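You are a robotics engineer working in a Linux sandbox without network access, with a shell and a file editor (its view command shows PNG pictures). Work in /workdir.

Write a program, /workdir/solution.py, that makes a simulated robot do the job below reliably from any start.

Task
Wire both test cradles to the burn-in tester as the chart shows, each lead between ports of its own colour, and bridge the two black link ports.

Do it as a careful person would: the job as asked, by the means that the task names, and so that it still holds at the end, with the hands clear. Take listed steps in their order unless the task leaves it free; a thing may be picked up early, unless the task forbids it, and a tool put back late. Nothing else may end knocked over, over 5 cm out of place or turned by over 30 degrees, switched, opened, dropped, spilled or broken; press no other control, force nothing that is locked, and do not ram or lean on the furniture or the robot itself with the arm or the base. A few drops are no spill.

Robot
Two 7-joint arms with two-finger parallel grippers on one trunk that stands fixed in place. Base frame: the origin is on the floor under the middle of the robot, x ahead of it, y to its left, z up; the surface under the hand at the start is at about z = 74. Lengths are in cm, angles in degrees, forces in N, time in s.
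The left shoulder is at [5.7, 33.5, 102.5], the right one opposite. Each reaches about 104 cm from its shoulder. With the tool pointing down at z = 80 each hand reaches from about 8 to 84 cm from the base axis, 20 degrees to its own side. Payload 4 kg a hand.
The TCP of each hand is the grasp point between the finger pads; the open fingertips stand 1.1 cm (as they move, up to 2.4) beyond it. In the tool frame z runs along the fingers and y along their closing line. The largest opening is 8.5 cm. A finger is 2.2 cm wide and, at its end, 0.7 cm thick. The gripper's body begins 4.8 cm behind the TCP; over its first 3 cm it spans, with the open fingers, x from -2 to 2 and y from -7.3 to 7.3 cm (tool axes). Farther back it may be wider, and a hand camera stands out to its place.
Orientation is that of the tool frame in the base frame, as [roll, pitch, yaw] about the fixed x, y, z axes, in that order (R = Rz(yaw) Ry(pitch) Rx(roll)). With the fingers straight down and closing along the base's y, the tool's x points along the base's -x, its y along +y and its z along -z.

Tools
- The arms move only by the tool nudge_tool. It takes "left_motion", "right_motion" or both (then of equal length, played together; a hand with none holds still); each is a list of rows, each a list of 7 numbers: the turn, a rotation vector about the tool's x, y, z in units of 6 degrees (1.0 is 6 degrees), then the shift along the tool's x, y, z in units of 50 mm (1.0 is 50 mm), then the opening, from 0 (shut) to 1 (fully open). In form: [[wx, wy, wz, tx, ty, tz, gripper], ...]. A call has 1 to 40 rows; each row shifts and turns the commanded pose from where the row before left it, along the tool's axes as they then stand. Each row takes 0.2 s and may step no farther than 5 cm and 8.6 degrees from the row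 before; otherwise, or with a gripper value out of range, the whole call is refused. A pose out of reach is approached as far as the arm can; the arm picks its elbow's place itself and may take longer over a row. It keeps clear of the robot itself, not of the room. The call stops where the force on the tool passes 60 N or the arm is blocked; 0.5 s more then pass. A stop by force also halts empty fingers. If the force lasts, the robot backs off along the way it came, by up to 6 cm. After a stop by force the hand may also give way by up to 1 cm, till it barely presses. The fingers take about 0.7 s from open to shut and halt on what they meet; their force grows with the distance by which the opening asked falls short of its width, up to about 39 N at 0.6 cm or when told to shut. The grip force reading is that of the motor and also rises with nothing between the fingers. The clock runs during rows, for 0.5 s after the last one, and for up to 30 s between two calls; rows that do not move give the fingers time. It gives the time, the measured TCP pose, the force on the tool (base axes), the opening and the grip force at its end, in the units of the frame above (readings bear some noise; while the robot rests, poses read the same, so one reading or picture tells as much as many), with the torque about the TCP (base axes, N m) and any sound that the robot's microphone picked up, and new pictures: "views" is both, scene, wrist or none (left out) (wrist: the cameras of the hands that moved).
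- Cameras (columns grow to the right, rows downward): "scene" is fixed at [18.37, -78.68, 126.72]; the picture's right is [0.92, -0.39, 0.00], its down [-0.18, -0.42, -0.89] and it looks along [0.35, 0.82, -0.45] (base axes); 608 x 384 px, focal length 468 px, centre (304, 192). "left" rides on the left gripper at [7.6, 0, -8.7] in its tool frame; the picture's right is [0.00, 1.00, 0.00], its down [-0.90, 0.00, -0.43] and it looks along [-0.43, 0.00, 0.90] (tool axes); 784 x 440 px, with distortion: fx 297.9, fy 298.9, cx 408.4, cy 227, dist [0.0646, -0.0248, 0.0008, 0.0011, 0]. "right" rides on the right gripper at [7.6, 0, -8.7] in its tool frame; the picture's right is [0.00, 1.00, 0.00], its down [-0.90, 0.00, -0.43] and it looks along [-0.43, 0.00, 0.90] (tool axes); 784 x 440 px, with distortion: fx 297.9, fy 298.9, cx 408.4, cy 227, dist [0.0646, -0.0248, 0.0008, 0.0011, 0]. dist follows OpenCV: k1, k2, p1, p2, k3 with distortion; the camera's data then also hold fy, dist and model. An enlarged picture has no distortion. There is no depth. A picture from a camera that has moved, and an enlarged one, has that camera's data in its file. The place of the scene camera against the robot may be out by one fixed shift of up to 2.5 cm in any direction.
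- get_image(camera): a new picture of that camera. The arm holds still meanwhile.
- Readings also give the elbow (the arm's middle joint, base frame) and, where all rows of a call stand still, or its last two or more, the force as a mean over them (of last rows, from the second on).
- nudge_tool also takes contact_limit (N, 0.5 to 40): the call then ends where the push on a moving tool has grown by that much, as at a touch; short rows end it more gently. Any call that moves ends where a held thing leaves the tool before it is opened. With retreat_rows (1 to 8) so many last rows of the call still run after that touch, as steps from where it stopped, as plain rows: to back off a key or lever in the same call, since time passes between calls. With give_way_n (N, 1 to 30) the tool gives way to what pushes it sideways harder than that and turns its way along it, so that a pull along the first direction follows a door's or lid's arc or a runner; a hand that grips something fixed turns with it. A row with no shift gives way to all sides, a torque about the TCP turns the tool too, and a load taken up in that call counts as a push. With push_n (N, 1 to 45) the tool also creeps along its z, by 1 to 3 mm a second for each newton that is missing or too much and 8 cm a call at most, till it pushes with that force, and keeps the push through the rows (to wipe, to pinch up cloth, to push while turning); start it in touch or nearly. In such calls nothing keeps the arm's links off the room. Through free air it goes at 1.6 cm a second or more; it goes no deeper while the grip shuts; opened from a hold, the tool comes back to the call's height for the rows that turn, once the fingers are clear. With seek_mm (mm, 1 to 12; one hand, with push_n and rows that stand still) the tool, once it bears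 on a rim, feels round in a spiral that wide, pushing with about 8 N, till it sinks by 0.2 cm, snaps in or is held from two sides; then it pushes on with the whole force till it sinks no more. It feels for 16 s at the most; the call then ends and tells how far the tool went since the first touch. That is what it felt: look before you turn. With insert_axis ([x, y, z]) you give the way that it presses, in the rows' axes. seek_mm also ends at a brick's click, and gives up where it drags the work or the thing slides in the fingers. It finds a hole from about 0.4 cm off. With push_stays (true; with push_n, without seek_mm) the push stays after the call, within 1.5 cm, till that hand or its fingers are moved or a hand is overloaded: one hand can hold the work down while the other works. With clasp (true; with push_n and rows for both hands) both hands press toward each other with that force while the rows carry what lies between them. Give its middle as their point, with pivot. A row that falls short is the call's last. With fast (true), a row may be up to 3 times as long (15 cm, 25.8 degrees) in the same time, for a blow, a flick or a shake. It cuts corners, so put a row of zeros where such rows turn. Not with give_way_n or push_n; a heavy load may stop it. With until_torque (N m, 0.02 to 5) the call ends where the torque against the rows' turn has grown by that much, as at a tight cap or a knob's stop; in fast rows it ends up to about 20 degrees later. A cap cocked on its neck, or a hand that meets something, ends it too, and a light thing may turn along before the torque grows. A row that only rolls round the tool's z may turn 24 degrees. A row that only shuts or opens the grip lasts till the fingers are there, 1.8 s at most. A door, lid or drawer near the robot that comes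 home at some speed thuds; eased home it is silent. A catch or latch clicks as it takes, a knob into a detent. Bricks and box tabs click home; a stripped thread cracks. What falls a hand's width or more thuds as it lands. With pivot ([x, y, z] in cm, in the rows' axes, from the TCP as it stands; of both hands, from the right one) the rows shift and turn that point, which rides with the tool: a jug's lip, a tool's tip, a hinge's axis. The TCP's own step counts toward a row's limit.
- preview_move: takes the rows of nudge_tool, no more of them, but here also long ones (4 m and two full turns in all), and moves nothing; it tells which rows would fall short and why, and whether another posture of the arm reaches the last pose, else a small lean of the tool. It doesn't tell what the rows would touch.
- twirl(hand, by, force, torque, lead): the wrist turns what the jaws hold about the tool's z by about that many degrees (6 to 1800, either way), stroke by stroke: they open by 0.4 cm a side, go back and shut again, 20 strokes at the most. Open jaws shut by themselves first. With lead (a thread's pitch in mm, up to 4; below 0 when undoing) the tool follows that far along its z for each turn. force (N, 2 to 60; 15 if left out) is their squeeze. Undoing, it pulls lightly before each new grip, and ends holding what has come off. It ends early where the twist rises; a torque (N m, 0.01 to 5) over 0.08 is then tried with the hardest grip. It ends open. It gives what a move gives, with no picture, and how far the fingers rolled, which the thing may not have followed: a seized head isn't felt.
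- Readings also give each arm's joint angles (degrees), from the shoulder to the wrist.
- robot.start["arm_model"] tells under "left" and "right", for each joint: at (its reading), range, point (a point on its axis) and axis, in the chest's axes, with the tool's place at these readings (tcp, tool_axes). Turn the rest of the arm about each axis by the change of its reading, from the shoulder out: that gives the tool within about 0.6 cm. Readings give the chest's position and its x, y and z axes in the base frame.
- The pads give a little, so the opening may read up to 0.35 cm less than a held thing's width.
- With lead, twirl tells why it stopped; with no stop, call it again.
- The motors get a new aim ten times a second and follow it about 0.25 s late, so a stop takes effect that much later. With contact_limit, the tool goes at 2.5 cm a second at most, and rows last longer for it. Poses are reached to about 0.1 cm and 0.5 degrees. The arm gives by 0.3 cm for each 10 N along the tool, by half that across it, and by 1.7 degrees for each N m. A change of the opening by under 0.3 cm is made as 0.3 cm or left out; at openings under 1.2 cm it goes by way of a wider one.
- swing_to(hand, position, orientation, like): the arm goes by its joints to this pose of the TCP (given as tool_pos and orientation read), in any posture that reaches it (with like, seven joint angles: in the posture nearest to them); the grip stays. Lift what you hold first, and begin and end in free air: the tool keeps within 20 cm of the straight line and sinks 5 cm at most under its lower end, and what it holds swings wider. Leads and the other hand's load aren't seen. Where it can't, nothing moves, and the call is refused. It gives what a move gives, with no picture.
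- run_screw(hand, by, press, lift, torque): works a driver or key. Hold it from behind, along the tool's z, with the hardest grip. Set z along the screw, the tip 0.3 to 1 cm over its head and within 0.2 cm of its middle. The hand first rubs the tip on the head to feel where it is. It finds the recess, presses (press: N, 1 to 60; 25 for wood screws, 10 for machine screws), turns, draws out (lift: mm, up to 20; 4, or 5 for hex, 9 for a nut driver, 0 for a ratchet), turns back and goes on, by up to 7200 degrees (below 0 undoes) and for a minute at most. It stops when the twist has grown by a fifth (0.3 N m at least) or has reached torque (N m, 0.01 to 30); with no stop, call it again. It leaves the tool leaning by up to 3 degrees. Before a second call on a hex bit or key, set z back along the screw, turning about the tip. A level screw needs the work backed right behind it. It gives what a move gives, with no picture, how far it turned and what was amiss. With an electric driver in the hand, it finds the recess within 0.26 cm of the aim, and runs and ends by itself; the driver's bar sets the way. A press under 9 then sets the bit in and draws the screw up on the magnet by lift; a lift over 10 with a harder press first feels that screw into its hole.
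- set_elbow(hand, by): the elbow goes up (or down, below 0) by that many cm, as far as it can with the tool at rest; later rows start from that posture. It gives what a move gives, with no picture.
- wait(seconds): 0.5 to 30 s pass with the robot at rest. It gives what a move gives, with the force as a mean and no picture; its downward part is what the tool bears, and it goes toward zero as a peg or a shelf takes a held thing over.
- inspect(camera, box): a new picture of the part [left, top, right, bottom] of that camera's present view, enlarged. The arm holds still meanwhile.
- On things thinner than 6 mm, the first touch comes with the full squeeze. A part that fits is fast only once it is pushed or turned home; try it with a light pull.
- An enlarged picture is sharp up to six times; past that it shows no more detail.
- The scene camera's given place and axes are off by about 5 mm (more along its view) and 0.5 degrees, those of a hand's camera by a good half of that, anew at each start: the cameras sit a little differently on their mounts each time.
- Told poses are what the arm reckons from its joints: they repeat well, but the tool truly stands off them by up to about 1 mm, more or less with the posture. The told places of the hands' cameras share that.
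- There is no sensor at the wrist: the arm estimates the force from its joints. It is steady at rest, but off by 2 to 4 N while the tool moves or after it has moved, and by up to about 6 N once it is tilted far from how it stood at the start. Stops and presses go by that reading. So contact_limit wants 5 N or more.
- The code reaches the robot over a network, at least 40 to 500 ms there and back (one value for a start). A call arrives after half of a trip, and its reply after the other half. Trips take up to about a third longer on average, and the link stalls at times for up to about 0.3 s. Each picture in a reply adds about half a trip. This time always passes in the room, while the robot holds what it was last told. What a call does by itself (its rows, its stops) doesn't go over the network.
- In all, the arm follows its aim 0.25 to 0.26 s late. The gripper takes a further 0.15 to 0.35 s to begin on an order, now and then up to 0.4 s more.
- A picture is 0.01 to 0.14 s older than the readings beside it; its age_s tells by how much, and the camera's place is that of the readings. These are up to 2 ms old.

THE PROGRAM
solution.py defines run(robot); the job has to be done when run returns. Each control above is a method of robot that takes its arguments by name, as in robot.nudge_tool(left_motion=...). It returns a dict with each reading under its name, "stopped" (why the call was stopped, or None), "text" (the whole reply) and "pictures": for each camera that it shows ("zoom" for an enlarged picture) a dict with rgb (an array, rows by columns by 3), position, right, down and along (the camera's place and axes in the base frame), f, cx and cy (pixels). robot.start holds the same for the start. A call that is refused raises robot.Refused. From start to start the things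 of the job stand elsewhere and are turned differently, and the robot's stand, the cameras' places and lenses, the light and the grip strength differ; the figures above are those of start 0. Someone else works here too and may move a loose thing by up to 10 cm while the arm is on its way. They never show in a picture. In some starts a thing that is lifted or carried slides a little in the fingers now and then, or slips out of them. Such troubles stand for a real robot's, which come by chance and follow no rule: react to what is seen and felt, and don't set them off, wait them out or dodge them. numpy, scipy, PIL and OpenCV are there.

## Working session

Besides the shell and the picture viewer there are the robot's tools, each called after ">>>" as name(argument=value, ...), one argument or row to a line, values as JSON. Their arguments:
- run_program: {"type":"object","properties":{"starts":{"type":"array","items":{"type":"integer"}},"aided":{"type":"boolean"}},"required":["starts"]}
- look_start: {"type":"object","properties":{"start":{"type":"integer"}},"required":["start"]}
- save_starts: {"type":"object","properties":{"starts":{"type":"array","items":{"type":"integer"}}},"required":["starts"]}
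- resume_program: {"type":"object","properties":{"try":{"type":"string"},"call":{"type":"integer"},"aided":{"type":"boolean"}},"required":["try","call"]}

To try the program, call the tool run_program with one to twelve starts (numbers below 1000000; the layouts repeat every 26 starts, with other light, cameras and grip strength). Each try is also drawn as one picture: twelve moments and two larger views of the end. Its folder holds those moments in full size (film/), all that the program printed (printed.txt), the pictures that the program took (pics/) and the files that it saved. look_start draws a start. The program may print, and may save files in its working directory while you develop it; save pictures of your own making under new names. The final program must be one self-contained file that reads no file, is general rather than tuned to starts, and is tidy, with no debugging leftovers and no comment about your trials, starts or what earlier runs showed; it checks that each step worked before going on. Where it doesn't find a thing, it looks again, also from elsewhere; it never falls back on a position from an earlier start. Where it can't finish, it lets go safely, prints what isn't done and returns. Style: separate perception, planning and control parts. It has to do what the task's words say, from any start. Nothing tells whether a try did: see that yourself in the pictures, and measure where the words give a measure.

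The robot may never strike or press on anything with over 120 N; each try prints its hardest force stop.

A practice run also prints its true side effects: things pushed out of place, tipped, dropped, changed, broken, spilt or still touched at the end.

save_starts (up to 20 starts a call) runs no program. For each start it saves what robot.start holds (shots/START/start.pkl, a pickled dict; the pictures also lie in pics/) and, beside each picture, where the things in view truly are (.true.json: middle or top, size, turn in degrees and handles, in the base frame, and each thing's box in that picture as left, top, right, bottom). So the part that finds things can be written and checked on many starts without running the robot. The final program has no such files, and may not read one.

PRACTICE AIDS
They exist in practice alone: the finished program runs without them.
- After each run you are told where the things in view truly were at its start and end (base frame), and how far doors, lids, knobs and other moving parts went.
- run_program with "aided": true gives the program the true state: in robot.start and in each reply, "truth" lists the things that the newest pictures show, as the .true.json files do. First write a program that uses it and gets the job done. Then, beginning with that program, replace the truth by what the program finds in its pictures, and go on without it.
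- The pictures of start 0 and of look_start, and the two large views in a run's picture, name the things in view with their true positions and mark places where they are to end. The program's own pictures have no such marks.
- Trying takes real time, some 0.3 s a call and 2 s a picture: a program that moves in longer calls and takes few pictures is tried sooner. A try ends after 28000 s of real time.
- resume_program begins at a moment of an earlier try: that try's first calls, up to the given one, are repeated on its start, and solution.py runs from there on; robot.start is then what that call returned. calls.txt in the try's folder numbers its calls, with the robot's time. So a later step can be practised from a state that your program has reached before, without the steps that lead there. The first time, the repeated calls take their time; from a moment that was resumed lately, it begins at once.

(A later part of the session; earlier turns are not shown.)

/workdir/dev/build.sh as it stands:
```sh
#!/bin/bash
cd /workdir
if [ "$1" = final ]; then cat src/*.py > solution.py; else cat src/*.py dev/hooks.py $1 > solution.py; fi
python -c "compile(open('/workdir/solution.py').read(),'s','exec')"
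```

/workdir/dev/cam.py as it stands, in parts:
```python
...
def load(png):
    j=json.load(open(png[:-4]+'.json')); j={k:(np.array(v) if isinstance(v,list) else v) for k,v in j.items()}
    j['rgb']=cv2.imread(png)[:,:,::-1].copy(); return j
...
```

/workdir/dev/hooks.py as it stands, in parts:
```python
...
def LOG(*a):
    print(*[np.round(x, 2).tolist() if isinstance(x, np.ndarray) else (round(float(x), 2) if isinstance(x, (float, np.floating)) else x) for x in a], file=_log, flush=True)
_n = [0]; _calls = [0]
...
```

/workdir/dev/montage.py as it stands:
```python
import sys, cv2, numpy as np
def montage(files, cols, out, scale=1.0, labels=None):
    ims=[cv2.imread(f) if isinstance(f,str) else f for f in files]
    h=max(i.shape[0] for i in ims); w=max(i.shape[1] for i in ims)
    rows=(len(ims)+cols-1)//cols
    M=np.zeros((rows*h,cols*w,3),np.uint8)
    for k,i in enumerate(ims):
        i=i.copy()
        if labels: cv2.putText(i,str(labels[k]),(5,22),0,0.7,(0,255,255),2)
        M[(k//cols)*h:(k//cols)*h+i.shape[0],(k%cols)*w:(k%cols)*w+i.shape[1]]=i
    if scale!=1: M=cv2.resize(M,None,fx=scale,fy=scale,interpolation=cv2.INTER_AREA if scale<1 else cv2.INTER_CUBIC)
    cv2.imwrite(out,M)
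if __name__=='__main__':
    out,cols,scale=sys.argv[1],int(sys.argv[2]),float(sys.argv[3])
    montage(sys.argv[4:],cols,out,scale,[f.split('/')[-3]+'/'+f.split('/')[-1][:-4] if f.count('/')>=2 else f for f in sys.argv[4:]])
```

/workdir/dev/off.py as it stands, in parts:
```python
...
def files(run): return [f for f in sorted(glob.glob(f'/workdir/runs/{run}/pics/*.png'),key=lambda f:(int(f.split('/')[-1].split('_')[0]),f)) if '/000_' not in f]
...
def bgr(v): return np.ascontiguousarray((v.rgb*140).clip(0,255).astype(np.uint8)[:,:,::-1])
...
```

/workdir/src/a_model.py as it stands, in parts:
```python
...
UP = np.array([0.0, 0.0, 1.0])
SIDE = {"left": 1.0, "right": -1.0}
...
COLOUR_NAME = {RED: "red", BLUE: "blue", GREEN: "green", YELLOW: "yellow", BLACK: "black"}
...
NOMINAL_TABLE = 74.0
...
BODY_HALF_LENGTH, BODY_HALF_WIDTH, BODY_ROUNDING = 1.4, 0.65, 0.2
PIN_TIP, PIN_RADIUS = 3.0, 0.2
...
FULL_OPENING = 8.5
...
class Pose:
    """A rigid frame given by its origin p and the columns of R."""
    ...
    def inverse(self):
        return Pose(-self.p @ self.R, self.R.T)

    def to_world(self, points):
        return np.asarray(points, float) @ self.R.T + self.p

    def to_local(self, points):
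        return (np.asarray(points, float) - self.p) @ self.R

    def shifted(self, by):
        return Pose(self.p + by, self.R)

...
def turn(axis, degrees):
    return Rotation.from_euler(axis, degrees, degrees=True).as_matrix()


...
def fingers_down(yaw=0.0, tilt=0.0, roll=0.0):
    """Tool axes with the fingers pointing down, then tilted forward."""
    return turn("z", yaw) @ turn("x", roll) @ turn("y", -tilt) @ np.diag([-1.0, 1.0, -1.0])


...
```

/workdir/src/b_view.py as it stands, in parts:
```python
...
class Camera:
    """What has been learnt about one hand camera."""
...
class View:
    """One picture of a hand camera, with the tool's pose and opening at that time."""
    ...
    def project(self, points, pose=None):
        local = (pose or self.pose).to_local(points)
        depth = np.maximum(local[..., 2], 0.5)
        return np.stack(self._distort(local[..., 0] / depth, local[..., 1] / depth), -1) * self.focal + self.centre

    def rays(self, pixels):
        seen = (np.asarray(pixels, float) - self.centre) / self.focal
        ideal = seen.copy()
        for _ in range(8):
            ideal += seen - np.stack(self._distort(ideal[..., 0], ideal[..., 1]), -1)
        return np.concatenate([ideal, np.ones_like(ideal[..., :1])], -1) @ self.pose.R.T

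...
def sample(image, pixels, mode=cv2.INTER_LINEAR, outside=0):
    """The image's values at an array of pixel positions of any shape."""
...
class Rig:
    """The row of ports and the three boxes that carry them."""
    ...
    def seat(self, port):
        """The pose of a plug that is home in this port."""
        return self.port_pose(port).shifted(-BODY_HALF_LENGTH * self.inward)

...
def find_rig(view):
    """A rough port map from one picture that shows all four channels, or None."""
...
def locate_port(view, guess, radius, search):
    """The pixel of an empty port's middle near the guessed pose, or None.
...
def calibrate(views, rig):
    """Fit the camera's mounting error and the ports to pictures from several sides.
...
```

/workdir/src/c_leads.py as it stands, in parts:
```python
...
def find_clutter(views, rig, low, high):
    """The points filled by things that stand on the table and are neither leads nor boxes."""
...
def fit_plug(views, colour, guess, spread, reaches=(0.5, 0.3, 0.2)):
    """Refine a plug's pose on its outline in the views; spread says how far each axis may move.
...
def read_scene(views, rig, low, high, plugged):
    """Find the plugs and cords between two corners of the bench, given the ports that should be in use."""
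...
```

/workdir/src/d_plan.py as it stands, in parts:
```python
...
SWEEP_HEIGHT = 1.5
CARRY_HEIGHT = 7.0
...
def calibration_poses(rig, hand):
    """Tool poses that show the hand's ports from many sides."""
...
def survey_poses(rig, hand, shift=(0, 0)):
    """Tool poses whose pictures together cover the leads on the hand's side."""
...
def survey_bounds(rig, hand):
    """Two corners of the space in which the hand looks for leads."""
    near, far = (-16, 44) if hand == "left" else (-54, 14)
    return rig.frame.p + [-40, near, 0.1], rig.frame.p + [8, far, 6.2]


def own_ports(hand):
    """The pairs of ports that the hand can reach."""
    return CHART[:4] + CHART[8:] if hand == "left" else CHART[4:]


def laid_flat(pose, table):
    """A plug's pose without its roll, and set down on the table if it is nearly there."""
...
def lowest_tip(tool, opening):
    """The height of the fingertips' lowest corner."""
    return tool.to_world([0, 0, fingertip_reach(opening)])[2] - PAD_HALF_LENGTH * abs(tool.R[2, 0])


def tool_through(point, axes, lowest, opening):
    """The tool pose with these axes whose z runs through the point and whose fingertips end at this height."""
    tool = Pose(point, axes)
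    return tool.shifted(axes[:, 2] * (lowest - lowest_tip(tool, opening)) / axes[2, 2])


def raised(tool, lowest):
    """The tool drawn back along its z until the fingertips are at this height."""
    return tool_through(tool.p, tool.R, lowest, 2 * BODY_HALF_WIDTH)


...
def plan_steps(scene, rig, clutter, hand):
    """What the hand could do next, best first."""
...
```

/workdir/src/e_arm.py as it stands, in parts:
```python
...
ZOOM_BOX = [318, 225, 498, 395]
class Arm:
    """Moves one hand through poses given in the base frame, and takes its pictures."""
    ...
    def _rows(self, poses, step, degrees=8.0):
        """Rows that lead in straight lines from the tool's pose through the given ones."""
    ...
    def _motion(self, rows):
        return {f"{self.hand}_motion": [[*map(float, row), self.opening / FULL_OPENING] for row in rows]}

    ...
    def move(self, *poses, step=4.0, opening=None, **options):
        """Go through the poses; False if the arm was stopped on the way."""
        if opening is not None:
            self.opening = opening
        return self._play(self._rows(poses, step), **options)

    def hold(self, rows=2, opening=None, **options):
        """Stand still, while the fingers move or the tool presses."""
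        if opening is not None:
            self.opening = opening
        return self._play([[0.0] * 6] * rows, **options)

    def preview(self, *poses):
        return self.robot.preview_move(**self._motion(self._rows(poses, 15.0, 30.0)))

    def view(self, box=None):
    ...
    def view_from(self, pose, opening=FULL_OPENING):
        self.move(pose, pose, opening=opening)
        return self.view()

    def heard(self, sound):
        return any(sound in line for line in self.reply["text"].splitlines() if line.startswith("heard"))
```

```bash
cd /workdir; grep -v "^   mv" runs/007_start20/log.txt | cut -c1-420 | awk 'NR<=9 || /^SCENE/ || /^\[/'; echo; grep "^PV" runs/007_start20/log.txt | sed "s/{.*'text': //" | cut -c1-130 | sort -s -k6 | awk '{k=$0; sub(/^PV [a-z]+ [-0-9]+ [-0-9]+ [-0-9]+ /,"",k); print}' | head -60; grep "mv" runs/007_start20/log.txt | sed -n '10,16p' | cut -c1-200
```

```text
[-0.12, -0.17, -0.32, -0.0, 0.1, -0.13] [69.49, 8.49, 74.0] [4, 4, 6, 7, 5, 4, 4, 5, 4, 5, 4, 3, 1, 1, 1, 0, 0, 0]
SCENE 9 cpu 6.52 red(57.4,29.7,0.7|-1 q0.98) red(58.2,33.7,0.8|-1 q0.99) blu(56.3,-1.8,0.8|-4 q0.98) blu(56.8,13.6,0.9|-3 q0.97) blu(57.4,2.2,0.8|-4 q0.98) blu(57.2,16.7,0.8|-6 q0.90) gre(49.1,38.1,0.7|14 q0.97) gre(49.6,41.0,0.7|15 q0.95) yel(54.5,-5.4,0.8|-9 q0.90 single) yel(58.4,18.0,0.8|-6 q0.82) yel(58.9,26.1,0.8|8 q0.89) bla(56.4,5.9,0.7|-12 q0.87) bla(58.2,9.6,0.7|-13 q0.96)
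PV left 62 -8.0 30 {'stopped': None, 'text': 'every row is in reach', 'every row is in reach': ''}
PV left 62 -8.0 45 {'stopped': None, 'text': 'every row is in reach', 'every row is in reach': ''}
PV left 62 -8.0 60 {'stopped': None, 'text': 'every row is in reach', 'every row is in reach': ''}
PV left 62 -8.0 80 {'stopped': None, 'text': 'left hand would fall short: row 3, 4 (row 3: joint 7 at its end (1 is at the shoulder); short by 6.2 cm and 15.0 degrees; another posture of the arm reaches the last pose)', 'left hand would fall short': 'row 3, 4 (row 3: joint 7 at its end (1 is at the shoulder); short by 6.2 cm and 15.0 degrees; another posture of the arm reaches the last pose)'}
PV left 62 -8.0 -90 {'stopped': None, 'text': 'every row is in reach', 'every row is in reach': ''}
PV left 62 10.0 30 {'stopped': None, 'text': 'every row is in reach', 'every row is in reach': ''}
PV left 62 10.0 45 {'stopped': None, 'text': 'every row is in reach', 'every row is in reach': ''}
[0.18, -0.13, -0.2, 0.34, 0.21, 0.49] [69.57, 8.34, 74.0] [0, 0, 0, 1, 1, 0, 2, 2, 4, 4, 4, 4, 5, 5, 6, 6, 5, 4]
SCENE 23 cpu 8.9 red(54.9,-17.5,0.9|6 q0.88) red(55.1,-13.3,0.9|7 q0.83) blu(56.1,-1.8,0.9|-3 q0.86) blu(56.6,13.5,0.8|-3 q0.98) blu(57.0,16.6,0.8|-8 q0.89) blu(57.2,2.1,0.9|-3 q0.93) gre(70.0,-29.5,0.6|32 q0.97) gre(71.6,-33.3,0.6|32 q0.94) yel(52.8,-9.3,0.9|-10 q0.84) yel(54.3,-5.5,0.9|-10 q0.84) yel(58.3,17.9,0.8|-6 q0.81 single) bla(58.0,9.5,0.7|-12 q0.95) bla(56.2,5.8,0.7|-13 q0.97)

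PV left 62 -8.0 30 'every row is in reach', 'every row is in reach': ''}
PV left 62 -8.0 45 'every row is in reach', 'every row is in reach': ''}
PV left 62 -8.0 60 'every row is in reach', 'every row is in reach': ''}
PV left 62 -8.0 -90 'every row is in reach', 'every row is in reach': ''}
PV left 62 10.0 30 'every row is in reach', 'every row is in reach': ''}
PV left 62 10.0 45 'every row is in reach', 'every row is in reach': ''}
PV left 62 10.0 60 'every row is in reach', 'every row is in reach': ''}
PV left 62 10.0 -90 'every row is in reach', 'every row is in reach': ''}
PV left 62 42.0 30 'every row is in reach', 'every row is in reach': ''}
PV left 62 42.0 -90 'every row is in reach', 'every row is in reach': ''}
PV left 48 -5.0 30 'every row is in reach', 'every row is in reach': ''}
PV left 48 -5.0 45 'every row is in reach', 'every row is in reach': ''}
PV left 48 -5.0 60 'every row is in reach', 'every row is in reach': ''}
PV left 48 -5.0 80 'every row is in reach', 'every row is in reach': ''}
PV left 48 -5.0 -90 'every row is in reach', 'every row is in reach': ''}
PV left 48 38.0 30 'every row is in reach', 'every row is in reach': ''}
PV left 48 38.0 45 'every row is in reach', 'every row is in reach': ''}
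PV left 48 38.0 -90 'every row is in reach', 'every row is in reach': ''}
PV right 62 8.0 30 'every row is in reach', 'every row is in reach': ''}
PV right 62 8.0 45 'every row is in reach', 'every row is in reach': ''}
PV right 62 8.0 60 'every row is in reach', 'every row is in reach': ''}
PV right 62 8.0 -90 'every row is in reach', 'every row is in reach': ''}
PV right 62 -10.0 30 'every row is in reach', 'every row is in reach': ''}
PV right 62 -10.0 45 'every row is in reach', 'every row is in reach': ''}
PV right 62 -10.0 60 'every row is in reach', 'every row is in reach': ''}
PV right 62 -10.0 -90 'every row is in reach', 'every row is in reach': ''}
PV right 62 -42.0 30 'every row is in reach', 'every row is in reach': ''}
PV right 62 -42.0 -90 'every row is in reach', 'every row is in reach': ''}
PV right 48 5.0 30 'every row is in reach', 'every row is in reach': ''}
PV right 48 5.0 45 'every row is in reach', 'every row is in reach': ''}
PV right 48 5.0 60 'every row is in reach', 'every row is in reach': ''}
PV right 48 5.0 80 'every row is in reach', 'every row is in reach': ''}
PV right 48 5.0 -90 'every row is in reach', 'every row is in reach': ''}
PV right 48 -38.0 30 'every row is in reach', 'every row is in reach': ''}
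PV right 48 -38.0 45 'every row is in reach', 'every row is in reach': ''}
PV right 48 -38.0 -90 'every row is in reach', 'every row is in reach': ''}
PV left 62 42.0 45 'left hand would fall short: row 2, 3 (row 2: joint 7 at its end (1 is at the shoulder); short by 3.6 cm and 6.
PV left 62 42.0 80 'left hand would fall short: row 2, 3, 4 (row 2: joint 6, 7 at its end (1 is at the shoulder); short by 1.1 cm 
PV left 48 38.0 60 'left hand would fall short: row 3, 4 (row 3: joint 6, 7 at its end (1 is at the shoulder); short by 0.9 cm and
PV left 48 38.0 80 'left hand would fall short: row 3, 4 (row 3: joint 6, 7 at its end (1 is at the shoulder); short by 4.5 cm and
PV left 62 10.0 80 'left hand would fall short: row 3, 4 (row 3: joint 7 at its end (1 is at the shoulder); short by 4.3 cm and 16
PV left 62 -8.0 80 'left hand would fall short: row 3, 4 (row 3: joint 7 at its end (1 is at the shoulder); short by 6.2 cm and 15
PV left 62 42.0 60 'left hand would fall short: row 3, 4 (row 3: joint 7 at its end (1 is at the shoulder); short by 7.2 cm and 16
PV right 48 -38.0 60 'right hand would fall short: row 3, 4 (row 3: joint 6, 7 at its end (1 is at the shoulder); short by 1.2 cm 
PV right 48 -38.0 80 'right hand would fall short: row 3, 4 (row 3: joint 6, 7 at its end (1 is at the shoulder); short by 6.3 cm 
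PV right 62 -42.0 80 'right hand would fall short: row 3, 4 (row 3: joint 7 at its end (1 is at the shoulder); short by 13.8 cm an
PV right 62 -10.0 80 'right hand would fall short: row 3, 4 (row 3: joint 7 at its end (1 is at the shoulder); short by 3.8 cm and
PV right 62 -42.0 45 'right hand would fall short: row 3, 4 (row 3: joint 7 at its end (1 is at the shoulder); short by 4.3 cm and
PV right 62 8.0 80 'right hand would fall short: row 3, 4 (row 3: joint 7 at its end (1 is at the shoulder); short by 4.3 cm and 1
PV right 62 -42.0 60 'right hand would fall short: row 3, 4 (row 3: joint 7 at its end (1 is at the shoulder); short by 9.0 cm and
   mv l t 21.1 4 {} [61.82, 10.51, 85.03] [-179.9, 20.0, -179.8] F [0.2, -1.6, 2.2] w 8.51 j7 105.6 []
   mv l t 25.3 6 {} [48.48, 2.49, 94.01] [-179.9, -4.9, 179.7] F [0.9, -0.5, -0.2] w 8.51 j7 116.1 []
   mv l t 27.6 6 {} [63.42, 10.56, 93.96] [179.9, -4.8, -179.8] F [-0.6, 1.2, -0.8] w 8.51 j7 138.9 []
   mv l t 29.7 6 {} [62.48, 27.42, 94.07] [179.8, -5.3, -179.8] F [-0.3, -0.9, 1.3] w 8.51 j7 148.0 []
   mv l t 31.9 6 {} [64.45, 44.53, 93.9] [-179.8, -5.0, -179.8] F [-1.6, 0.3, 1.6] w 8.51 j7 167.0 []
   mv l t 33.9 6 {} [48.41, 36.43, 93.97] [-179.9, -4.9, -179.8] F [-0.5, -0.6, 0.7] w 8.51 j7 146.2 []
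   mv l t 35.9 6 {} [46.4, 19.46, 94.01] [-180.0, -5.0, 179.8] F [0.0, -0.6, 0.4] w 8.51 j7 127.1 []
```

```bash
cd /workdir; python - <<'E'
s=open('src/e_arm.py').read()
s=s.replace('''    def preview(self, *poses):
        return self.robot.preview_move(**self._motion(self._rows(poses, 15.0, 30.0)))
''','''    def reaches(self, *poses):
        return "fall short" not in self.robot.preview_move(**self._motion(self._rows(poses, 15.0, 30.0)))["text"]
''')
open('src/e_arm.py','w').write(s)
E
cat > src/f_job.py <<'E'
# ======================================================================
# Control: handling plugs
# ======================================================================

TOUCH = 9.0
TRAVEL_HEIGHT = 11.0
READY_SPREAD = np.array([0.5, 0.5, 0.02, 0.5, 1.0, 10.0])
HELD_SPREAD = np.array([0.3, 0.15, 0.15, 0.5, 3.0, 1.0])
PUSH_STIFFNESS = 20.0


class Failed(Exception):
    """A step did not work."""


class Worker:
    """One arm together with its own map of the ports and of what stands about."""

    def __init__(self, robot, hand):
        self.arm, self.hand = Arm(robot, hand), hand
        self.rig = self.clutter = None

    def park(self):
        self.arm.move(Pose([45, 40 * SIDE[self.hand], NOMINAL_TABLE + 28], fingers_down(0, 10)), opening=FULL_OPENING)

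    def look_for_rig(self):
        for x, y, z in ((46, 6, 24), (44, 0, 28), (44, 14, 28), (38, 6, 30), (52, 6, 28)):
            rig = find_rig(self.arm.view_from(Pose([x, y * SIDE[self.hand], NOMINAL_TABLE + z], fingers_down(0, 30))))
            if rig is not None:
                return rig
        return None

    def map_ports(self, rough):
        """Calibrate the camera on the ports; True if all the ports on this side were seen well."""
        views = []
        for shift in (0, 2):
            views += [self.arm.view_from(pose.shifted(shift * UP)) for pose in calibration_poses(rough, self.hand)]
            error, rig, support = calibrate(views, rough)
            LOG('CAL', error, rig.frame.p, support)
            if support[np.ravel(own_ports(self.hand))].min() >= 2:
                self.arm.camera.mount_error, self.rig = error, rig
                return True
        return False

    def survey(self, plugged, shift):
        poses = survey_poses(self.rig, self.hand, shift)
        first = np.argmin([np.linalg.norm(pose.p - self.arm.pose.p) for pose in poses])
        views = [self.arm.view_from(pose) for pose in poses[first:] + poses[:first]]
        low, high = survey_bounds(self.rig, self.hand)
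        if self.clutter is None:
            self.clutter = find_clutter(views, self.rig, low, high)
        return read_scene(views, self.rig, low, high, plugged)

    def withdraw(self):
        """Open the fingers a little and rise clear of everything."""
        arm = self.arm
        if arm.opening < 1.0:
            arm.hold(opening=min(max(arm.width, 1.0) + 0.6, FULL_OPENING))
        if lowest_tip(arm.pose, arm.width) < self.rig.table + TRAVEL_HEIGHT:
            arm.move(raised(arm.pose, self.rig.table + TRAVEL_HEIGHT + 1), step=1.5)

    def can_do(self, step):
        poses = [raised(step.grasp.tool, self.rig.table + TRAVEL_HEIGHT), step.grasp.tool]
        held = step.grasp.tool.inverse() @ laid_flat(step.plug.pose, self.rig.table)
        goal = step.place if step.port is None else self.rig.seat(step.port).shifted(self.rig.inward)
        return self.arm.reaches(*poses, goal @ held.inverse())

    def take(self, plug, grasp, widths):
        """Shut the fingers on a plug or its cord. Returns the plug's pose in the tool's frame."""
        arm, table = self.arm, self.rig.table
        lying = laid_flat(plug.pose, table)
        top = max(lying.p[2] - BODY_HALF_WIDTH, table) + SWEEP_HEIGHT
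        ready = raised(grasp.tool, max(top, lowest_tip(grasp.tool, grasp.opening) + 0.5))
        entry = np.zeros(3) if grasp.entry is None else grasp.entry
        arm.move(raised(ready, table + TRAVEL_HEIGHT).shifted(entry), opening=grasp.opening if grasp.entry is None else 0.0)
        if not arm.move(ready.shifted(entry), ready, step=1.0, contact_limit=TOUCH):
            raise Failed("something is in the way of the fingers")
        arm.hold(opening=grasp.opening)
        seen, quality = fit_plug([arm.view()], plug.colour, lying, READY_SPREAD)
        LOG('  ready', _n[0] - 1, 'q', quality, lying.to_local(seen.p), seen.yaw - lying.yaw)
        if quality < 0.4:
            raise Failed("the plug is not where it was")
        seen = laid_flat(seen, table)
        tool = seen @ lying.inverse() @ grasp.tool
        arm.move(raised(tool, top), tool, step=0.5, contact_limit=TOUCH)
        if np.linalg.norm(arm.pose.p - tool.p) > 0.4:
            raise Failed("the fingers came down on something")
        arm.hold(opening=0.0)
        if not widths[0] < arm.width < widths[1]:
            raise Failed("the fingers did not shut on the right thing")
        return arm.pose.inverse() @ seen

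    def shift_plug(self, step):
        """Draw a plug by its cord to a clear place."""
        arm = self.arm
        held = self.take(step.plug, step.grasp, (-1.0, 1.0))
        goal = step.place @ held.inverse()
        goal = tool_through(goal.p, fingers_down(goal.yaw), self.rig.table + 0.3, 0.4)
        arm.move(arm.pose.shifted(0.8 * UP), goal.shifted(0.8 * UP), goal, step=0.5, contact_limit=TOUCH)

    def tool_for(self, held, hole, gap):
        """The tool pose that puts the pin's tip so far before the hole."""
        return Pose(hole - (PIN_TIP + gap) * self.rig.inward, self.rig.frame.R) @ held.inverse()

    def gap(self, held, hole):
        return (hole - (self.arm.pose @ held).to_world([PIN_TIP, 0, 0])) @ self.rig.inward

    def carry(self, held, hole):
        """Lift the plug over the others and bring it down in front of the hole."""
        arm, rig = self.arm, self.rig
        lifted = raised(arm.pose, rig.table + CARRY_HEIGHT)
        clear = lifted.shifted(-max(0, rig.frame.to_local((lifted @ held).p)[0] + 4.5) * rig.inward)
        goal = self.tool_for(held, hole, 1.2)
        over = goal.shifted((CARRY_HEIGHT + rig.table - lowest_tip(goal, arm.width)) * UP)
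        if not arm.move(lifted, clear, over, goal, step=1.0, contact_limit=TOUCH + 3) or arm.width < 1.0:
            raise Failed("the plug was held back or slipped out on the way")

    def sight(self, colour, held, hole):
        """Look at the held plug and the hole in one picture; returns both, corrected."""
        view = self.arm.view(ZOOM_BOX)
        seen, quality = fit_plug([view], colour, view.tool @ held, HELD_SPREAD)
        pixel = locate_port(view, Pose(hole, self.rig.frame.R), 0.5, 0.45)
        before = hole
        if pixel is not None:
            ray = view.rays(pixel)
            hole = view.pose.p + ray * ((hole - view.pose.p) @ self.rig.inward) / (ray @ self.rig.inward)
        d = (view.tool @ held).inverse() @ seen
        LOG('  sight', view.index, 'q', quality, d.p, Rotation.from_matrix(d.R).as_rotvec(degrees=True), 'hole', None if pixel is None else hole - before)
        if quality > 0.4:
            held = view.tool.inverse() @ seen
        return held, hole

    def plug_in(self, step):
        arm, rig = self.arm, self.rig
        held = self.take(step.plug, step.grasp, (1.1, 1.5))
        held = Pose(held.p * [1, 0, 1], turn("y", np.degrees(np.arctan2(-held.R[2, 0], held.R[0, 0]))) @ np.diag([1, 1, 1]))
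        hole = rig.ports[step.port]
        self.carry(held, hole)
        held, hole = self.sight(step.plug.colour, held, hole)
        arm.move(self.tool_for(held, hole, 0.5), step=0.5)
        arm.move(self.tool_for(held, hole, -0.6), step=0.25, contact_limit=7)
        LOG('  gap', self.gap(held, hole))
        if self.gap(held, hole) > -0.35:
            axis = (rig.inward @ arm.pose.R).tolist()
            arm.hold(rows=4, push_n=22, seek_mm=5, insert_axis=axis)
            LOG('  seek gap', self.gap(held, hole))
            if self.gap(held, hole) > -0.6:
                raise Failed("the pin did not find the hole")
        home = BODY_HALF_LENGTH - PIN_TIP
        arm.move(arm.pose.shifted((self.gap(held, hole) - home + 1.2) * rig.inward), step=0.3, contact_limit=34)
        LOG('  HOME', step.port, self.gap(held, hole) - home, arm.heard('snap'), arm.force)
        push = -arm.force @ rig.inward
        arm.move(arm.pose.shifted(-max(push - 3, 0) / PUSH_STIFFNESS * rig.inward), step=0.5)
        if self.gap(held, hole) > home + 0.3:
            raise Failed("the plug did not go home")


# ======================================================================
# Control: the job
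# ======================================================================

def wire_side(worker, plugged):
    """Plug in the leads on one hand's side until none is left or nothing more can be done."""
    wanted = set(np.ravel(own_ports(worker.hand)).tolist())
    failures = 0
    while wanted - plugged and failures < 6:
        scene = worker.survey(plugged, (0, 0))
        steps = plan_steps(scene, worker.rig, worker.clutter, worker.hand)
        step = next((step for step in steps[:30] if worker.can_do(step)), None)
        if step is None:
            break
        LOG('STEP', COLOUR_NAME[step.plug.colour], step.plug.pose.p, 'port', step.port, 'cost', step.cost, step.grasp.cost, 'open', step.grasp.opening, 'tip', lowest_tip(step.grasp.tool, 1.3) - worker.rig.table, 'entry', step.grasp.entry, 'place', None if step.place is None else step.place.p)
        try:
            if step.port is None:
                worker.shift_plug(step)
            else:
                worker.plug_in(step)
                plugged.add(step.port)
        except Failed as reason:
            LOG('FAILED', reason)
            failures += 1
        worker.withdraw()


def run(robot):
    workers = [Worker(robot, hand) for hand in SIDE]
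    plugged = set()
    workers[1].park()
    rig = workers[0].look_for_rig()
    for worker in workers:
        if worker.map_ports(rig):
            rig = worker.rig
            wire_side(worker, plugged)
            worker.survey(plugged, (0, 0))
        worker.park()
    print("missing", sorted(set(range(18)) - plugged))
E
python - <<'E'
s=open('/workdir/src/f_job.py').read()
s=s.replace('''        held = Pose(held.p * [1, 0, 1], turn("y", np.degrees(np.arctan2(-held.R[2, 0], held.R[0, 0]))) @ np.diag([1, 1, 1]))
''','''        held = Pose(held.p * [1, 0, 1], turn("y", np.degrees(np.arctan2(-held.R[2, 0], held.R[0, 0]))))
''')
open('/workdir/src/f_job.py','w').write(s)
E
dev/build.sh; cat > dev/lg.sh <<'E'
#!/bin/bash
# lg.sh run : log without moves
grep -v "^   mv" /workdir/runs/$1/log.txt | cut -c1-${2:-260}
E
chmod +x dev/lg.sh
```

```text
(no output)
```

>>> run_program(
  starts=[0],
)

```text
start 0: the program ran to its end; ended at 1063 s after 612 calls; force stops 2, the hardest at 66 N; side effects: none; picture: runs/008_start0/film.png
truly, at the start (base frame, cm): red test lead middle [44.5, 19.9, 74.4]; red test plug middle [55.9, 23.7, 74.6], turned -80.0 degrees; red test plug middle [55.4, 19.5, 74.6], turned -82.0 degrees; blue test lead middle [42.6, 7.6, 74.3]; blue test plug middle [54.4, 8.4, 74.6], turned -96.0 degrees; blue test plug middle [53.3, 4.5, 74.6], turned -96.0 degrees; green test lead middle [44.5, 34.0, 74.3]; green test plug middle [56.2, 32.5, 74.6], turned -107.0 degrees; green test plug middle [54.3, 28.9, 74.6], turned -107.0 degrees; yellow test lead middle [43.1, 14.3, 74.4]; yellow test plug middle [54.8, 16.1, 74.6], turned -89.0 degrees; yellow test plug middle [54.1, 12.1, 74.6], turned -90.0 degrees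; red test lead middle [42.9, -21.0, 74.4]; red test plug middle [55.1, -23.4, 74.6], turned -108.0 degrees; red test plug middle [52.0, -26.4, 74.6], turned -106.0 degrees; blue test lead middle [47.0, -11.4, 74.4]
truly, at the end (base frame, cm): red test lead middle [54.1, 18.2, 76.8]; red test plug middle [63.1, 13.0, 78.2], turned -90.0 degrees; red test plug middle [62.5, 22.8, 75.6], turned -67.0 degrees; blue test lead middle [62.1, 13.0, 77.9]; blue test plug middle [63.3, 9.9, 78.2], turned -89.0 degrees; blue test plug middle [63.3, 25.5, 78.2], turned -89.0 degrees; green test lead middle [54.9, 14.4, 76.7]; green test plug middle [63.3, 22.5, 78.2], turned -90.0 degrees; green test plug middle [63.3, 7.0, 78.2], turned -90.0 degrees; yellow test lead middle [52.3, 12.5, 76.5]; yellow test plug middle [62.5, 19.4, 78.1], turned -96.0 degrees; yellow test plug middle [63.0, 4.0, 78.2], turned -90.0 degrees; red test lead middle [50.8, -11.4, 76.5]; red test plug middle [54.3, -24.2, 74.7], turned 113.0 degrees; red test plug middle [63.3, -7.0, 78.2], turned -90.0 degrees; blue test lead middle [53.2, -17.1, 77.8]
missing [0, 14, 17]
```

```bash
cd /workdir; dev/lg.sh 008_start0 200 | grep -v "^SCENE"
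```

```text
CAL [-0.1, 0.16, 0.52, -0.15, -0.25, 0.05] [64.54, -1.51, 74.0] [3, 4, 6, 6, 5, 5, 4, 5, 4, 4, 2, 2, 1, 1, 1, 0, 0, 0]
STEP blue [54.25, 8.39, 74.87] port 5 cost 0.63 0.0 open 2.6 tip 0.15 entry None place None
  ready 15 q 1.0 [-0.01, 0.06, -0.0] 0.01
  sight 16 q 0.7 [-0.07, -0.02, -0.0] [0.01, -0.51, -0.05] hole [0.0, 0.01, -0.07]
  gap -0.44
  HOME 5 0.04 True [-27.6, 6.4, 8.2]
STEP black [52.2, -2.85, 74.65] port 9 cost 0.68 0.0 open 2.6 tip 0.15 entry None place None
  ready 23 q 0.93 [-0.11, 0.04, -0.0] -0.65
  sight 24 q 0.65 [0.04, -0.03, 0.01] [0.0, -0.21, -0.03] hole [0.0, 0.01, -0.03]
  gap -0.53
  HOME 9 0.02 True [-27.6, 7.2, 6.8]
STEP black [53.11, 1.14, 74.68] port 8 cost -0.81 1.4 open 2.6 tip 0.15 entry None place None
  ready 31 q 0.49 [-0.05, 0.05, 0.0] -0.39
  sight 32 q 0.7 [0.02, -0.0, 0.0] [-0.0, -0.05, -0.0] hole [0.0, 0.01, -0.05]
  gap -0.43
  HOME 8 -0.03 True [-24.0, 6.4, 3.4]
STEP blue [54.92, 2.68, 74.84] port 1 cost -2.35 0.0 open 2.6 tip 0.15 entry None place None
  ready 39 q 1.0 [-0.01, 0.04, -0.0] 0.03
  sight 40 q 0.7 [-0.05, -0.01, -0.0] [0.0, -0.38, -0.06] hole [0.0, 0.03, -0.08]
  gap -0.05
  seek gap -1.16
  HOME 1 0.07 True [-25.8, 1.8, 6.7]
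STEP yellow [53.89, 12.06, 74.74] port 7 cost 0.42 0.0 open 2.6 tip 0.15 entry None place None
  ready 47 q 1.0 [0.0, 0.07, 0.0] 0.92
  sight 48 q 0.7 [-0.03, 0.0, 0.02] [0.0, -0.84, -0.07] hole [0.0, 0.01, -0.01]
  gap -0.44
  HOME 7 0.15 True [-26.6, 9.5, 8.3]
STEP red [55.52, 23.54, 74.77] port 4 cost 0.39 0.0 open 2.6 tip 0.15 entry None place None
  ready 55 q 1.0 [-0.0, 0.11, -0.0] -0.01
  sight 56 q 0.65 [-0.03, 0.02, 0.02] [0.0, -0.72, -0.05] hole [0.0, 0.03, -0.06]
  gap -0.41
  HOME 4 0.21 False [-26.2, 6.4, 8.3]
STEP green [56.11, 32.52, 74.7] port 2 cost 0.35 0.0 open 2.6 tip 0.15 entry None place None
  ready 63 q 1.0 [-0.01, 0.06, -0.0] -0.76
  sight 64 q 0.7 [-0.08, 0.01, -0.02] [0.0, -0.24, -0.01] hole [0.0, 0.03, -0.06]
  gap -0.47
  HOME 2 -0.01 True [-25.7, 2.4, 8.9]
STEP green [58.11, 28.64, 74.7] port 6 cost -2.2 0.4 open 2.1 tip 0.18 entry None place None
  ready 71 q 0.95 [0.01, 0.09, -0.0] -0.08
  sight 72 q 0.7 [0.05, -0.01, 0.01] [0.0, -0.14, -0.0] hole [-0.0, -0.0, -0.04]
  gap -0.48
  HOME 6 0.02 True [-28.6, 7.9, 8.9]
STEP yellow [56.89, 17.1, 74.74] port None cost 7.27 3.78 open 1.6 tip 0.05 entry None place [51.39, 17.1, 74.65]
  ready 79 q 0.6 [0.17, 0.04, 0.0] 2.61
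FAILED the fingers came down on something
STEP yellow [56.89, 17.07, 74.78] port 3 cost 4.13 6.64 open 3.0 tip 0.49 entry [1.47, 0.29, 0.0] place None
  ready 86 q 0.82 [-0.14, 0.06, -0.0] -2.07
FAILED the fingers did not shut on the right thing
STEP red [57.68, 18.74, 74.88] port None cost 5.11 1.68 open 1.6 tip 0.05 entry None place [50.68, 18.75, 74.65]
  ready 93 q 0.0 [0.0, 0.0, 0.0] 0.0
FAILED the plug is not where it was
STEP red [57.68, 18.73, 74.87] port None cost 5.59 2.16 open 1.6 tip 0.05 entry None place [50.68, 18.74, 74.65]
  ready 100 q 0.5 [0.04, 0.14, 0.0] 2.39
STEP yellow [53.21, 17.07, 74.77] port 3 cost 2.36 4.57 open 2.6 tip 0.38 entry [-1.33, 2.11, 0.0] place None
  ready 107 q 0.78 [0.16, 0.11, 0.0] 0.8
  sight 108 q 0.25 [0.11, -0.07, 0.03] [-0.0, 0.28, 0.16] hole [0.0, 0.04, -0.05]
  gap -0.27
  seek gap -2.83
  HOME 3 -1.23 False [-2.0, -0.4, -1.1]
CAL [-0.08, -0.07, 0.4, -0.12, 0.08, 0.06] [64.37, -1.49, 74.0] [0, 0, 0, 0, 1, 1, 0, 1, 4, 4, 4, 4, 4, 5, 6, 6, 5, 4]
STEP green [59.82, -36.27, 74.82] port 16 cost 0.06 0.0 open 2.6 tip 0.15 entry None place None
  ready 135 q 0.98 [0.01, 0.02, -0.0] 0.26
  sight 136 q 0.6 [-0.03, -0.05, 0.0] [0.0, -0.47, 0.04] hole [0.0, -0.01, -0.04]
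  gap -0.44
  HOME 16 -0.02 True [-25.5, -2.0, 7.6]
STEP green [61.1, -40.05, 74.74] port 12 cost -2.85 0.0 open 2.6 tip 0.15 entry None place None
  ready 143 q 0.98 [-0.06, -0.01, -0.0] -0.31
  sight 144 q 0.65 [-0.03, -0.02, -0.01] [0.0, -0.11, 0.05] hole [-0.0, 0.01, -0.06]
  gap -0.44
  HOME 12 -0.02 True [-23.8, -4.1, 8.7]
STEP blue [58.34, -7.28, 74.89] port 11 cost 1.27 0.0 open 2.6 tip 0.15 entry None place None
  ready 151 q 1.0 [0.06, 0.02, -0.0] 0.3
  sight 152 q 0.7 [-0.05, -0.01, -0.0] [0.0, -0.49, 0.02] hole [-0.0, 0.02, -0.04]
  gap -0.5
  HOME 11 -0.02 True [-23.1, -3.9, 8.4]
STEP blue [58.66, -11.47, 74.81] port 15 cost -1.13 1.52 open 2.6 tip 0.15 entry [1.33, -3.24, 0.0] place None
FAILED something is in the way of the fingers
STEP blue [58.69, -11.46, 74.81] port 15 cost -0.59 2.08 open 2.6 tip 0.15 entry [0.96, -2.31, 0.0] place None
  ready 165 q 1.0 [0.54, -0.29, 0.0] -3.52
  sight 166 q 0.65 [0.03, -0.02, 0.01] [0.0, -0.08, 0.05] hole [-0.0, 0.01, -0.07]
  gap -0.15
  seek gap -1.07
  HOME 15 -0.04 True [-21.6, -0.2, 6.9]
STEP red [51.8, -26.23, 74.75] port 10 cost 1.06 0.0 open 2.6 tip 0.15 entry None place None
  ready 173 q 1.0 [-0.06, -0.03, -0.0] -0.62
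  sight 174 q 0.7 [-0.01, -0.0, 0.01] [0.0, -0.42, -0.01] hole [0.0, -0.0, -0.03]
  gap -0.52
  HOME 10 -0.02 True [-22.7, -5.4, 9.3]
STEP yellow [55.45, -15.63, 74.84] port 13 cost 1.58 1.38 open 2.6 tip 0.15 entry [-0.55, 1.39, 0.0] place None
  ready 181 q 1.0 [-0.03, 0.01, 0.0] 0.84
  sight 182 q 0.7 [-0.01, 0.0, 0.01] [-0.0, -0.32, -0.0] hole None
  gap -0.53
  HOME 13 -0.03 True [-21.8, -3.1, 7.7]
STEP red [54.73, -23.18, 74.84] port None cost 5.0 1.34 open 1.2 tip 0.05 entry None place [50.73, -23.2, 74.65]
  ready 189 q 0.74 [0.15, -0.09, 0.0] 1.0
```

View /workdir/runs/008_start0/film.png

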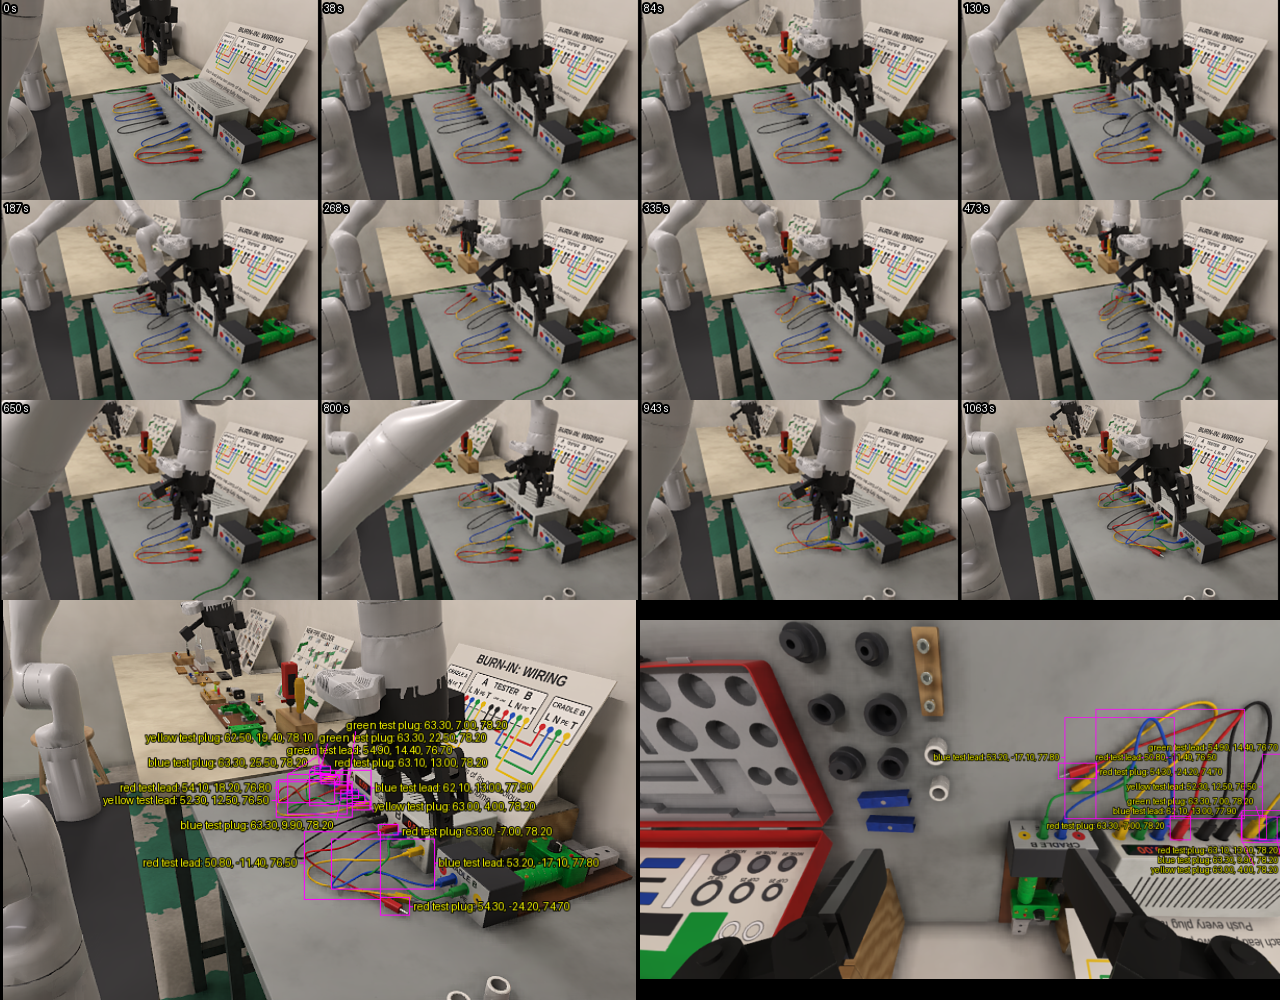

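```bash
cd /workdir; cat >> dev/off.py <<'E'
import pickle
def _loadall(f):
    out=[]
    with open(f,'rb') as fh:
        while True:
            try: out.append(pickle.load(fh))
            except EOFError: return out
class Run:
    def __init__(s,name):
        s.name=name; d=f'/workdir/runs/{name}'; s.F=files(name); s.V=_loadall(d+'/views.pkl'); s.S=_loadall(d+'/scenes.pkl')
    def view(s,i):
        _,e,tc,p,R,o=s.V[i]; v=View(_cam.load(s.F[i]),Camera(e,tc),Pose(p,R),o); v.index=i; return v
    def args(s,first):
        idx,ports,low,high,plugged=next(x for x in s.S if x[0][0]==first)
        return [s.view(i) for i in idx],Rig(ports),low,high,plugged
def topview(v,rig,yc,hw=22,res=11,z=0.6,xr=(-32,4)):
    xs=rig.frame.p[0]+np.arange(xr[1],xr[0],-1/res); ys=np.arange(yc+hw,yc-hw,-1/res)
    X,Y=np.meshgrid(xs,ys,indexing='ij')
    return np.ascontiguousarray(sample(bgr(v),v.project(np.stack([X,Y,np.full_like(X,rig.table+z)],-1))))
E
cat > dev/story.py <<'E'
from off import *
# story.py run [first last] : one top view for each survey
R=Run(sys.argv[1]); a,b=(int(sys.argv[2]),int(sys.argv[3])) if len(sys.argv)>2 else (0,9999); ims=[];lab=[]
for idx,ports,low,high,pl in R.S:
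    if not a<=idx[0]<=b: continue
    rig=Rig(ports); s=1 if low[1]-rig.frame.p[1]>-30 else -1; yc=rig.frame.p[1]+s*17
    i=min(idx,key=lambda i:np.linalg.norm(R.V[i][3][:2]-[rig.frame.p[0]-12,yc]))
    ims.append(topview(R.view(i),rig,yc,22,8.6,1.5,(-27,3))); lab.append(idx[0])
montage(ims,5,'/workdir/view/m1.png',1,lab)
E
cd dev; python story.py 008_start0; grep -n "^SCENE" ../runs/008_start0/log.txt | tail -2 | cut -c1-400; grep -A14 "sight 108" ../runs/008_start0/log.txt | cut -c1-420 | head -9; grep -A3 "sight 48" ../runs/008_start0/log.txt | cut -c1-260;  grep -B2 "HOME 4" ../runs/008_start0/log.txt | cut -c1-260
```

```text
501:SCENE 190 cpu 7.36 red(54.1,-24.0,1.0|-67 q0.68 single) red10(63.0,-7.0,4.2|0 q1.00 single) blu5(62.9,9.9,4.2|0 q1.00 single) blu11(63.0,-10.0,4.2|0 q1.00 single) blu15(63.1,-25.5,4.2|0 q1.00 single) gre6(62.9,6.9,4.2|0 q1.00 single) gre12(63.0,-13.0,4.2|0 q1.00 single) gre16(63.1,-28.4,4.2|0 q1.00 single) yel7(63.0,3.9,4.2|0 q1.00 single) yel13(63.0,-16.0,4.2|0 q1.00 single) bla8(63.0,-0.0,4.
508:SCENE 196 cpu 7.65 red(54.2,-23.9,0.8|-67 q0.91) blu5(62.9,9.9,4.2|0 q1.00 single) gre6(62.9,6.9,4.2|0 q1.00 single) gre12(63.0,-13.0,4.2|0 q1.00 single) gre16(63.1,-28.4,4.2|0 q1.00 single) yel(56.5,-22.9,1.0|-36 q0.60) yel7(63.0,3.9,4.2|0 q1.00 single)
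  sight 108 q 0.25 [0.11, -0.07, 0.03] [-0.0, 0.28, 0.16] hole [0.0, 0.04, -0.05]
   mv l t 577.4 2 {} [59.24, 19.57, 80.64] [179.9, 24.3, -179.7] F [-1.8, -0.1, 0.7] w 1.27 j7 110.1 []
   mv l t 578.8 4 {'contact_limit': 7} [59.91, 19.4, 80.82] [180.0, 23.7, 179.9] F [-8.0, 1.3, 2.1] w 1.27 j7 113.4 []
  gap -0.27
   mv l t 584.8 4 {'push_n': 22, 'seek_mm': 5, 'insert_axis': [-0.9156617683729534, 0.001342348706345824, 0.4019474145209377]} [62.55, 20.0, 81.43] [178.1, 22.1, 178.7] F [-2.0, -0.7, -1.1] w 0.25 j7 121.4 ['the left tool went since the first touch: [2.64, 0.59, 0.62]', 'stopped in row 4 (left hand): it sank and bears again, or is held from two sides; the commanded pose is now the measured one']
  seek gap -2.83
   mv l t 585.6 1 {'contact_limit': 34} [62.55, 19.99, 81.44] [178.1, 22.0, 178.8] F [-2.0, -0.4, -1.1] w 0.25 j7 121.5 []
  HOME 3 -1.23 False [-2.0, -0.4, -1.1]
   mv l t 586.3 1 {} [62.55, 19.98, 81.44] [178.1, 22.0, 178.7] F [-1.7, -0.6, -1.2] w 0.25 j7 121.5 []
  sight 48 q 0.7 [-0.03, 0.0, 0.02] [0.0, -0.84, -0.07] hole [0.0, 0.01, -0.01]
   mv l t 254.1 2 {} [60.27, 4.04, 80.23] [-179.9, 9.4, -179.9] F [-2.1, 0.5, -1.7] w 1.27 j7 121.6 []
   mv l t 255.7 5 {'contact_limit': 7} [61.13, 4.04, 80.29] [179.9, 9.2, 179.7] F [-4.9, 4.2, 0.3] w 1.27 j7 123.2 []
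  gap -0.44
  gap -0.41
   mv l t 306.0 8 {'contact_limit': 34} [62.17, 13.02, 80.31] [179.7, 7.7, 179.9] F [-26.2, 6.4, 8.3] w 1.31 j7 135.6 []
  HOME 4 0.21 False [-26.2, 6.4, 8.3]
```

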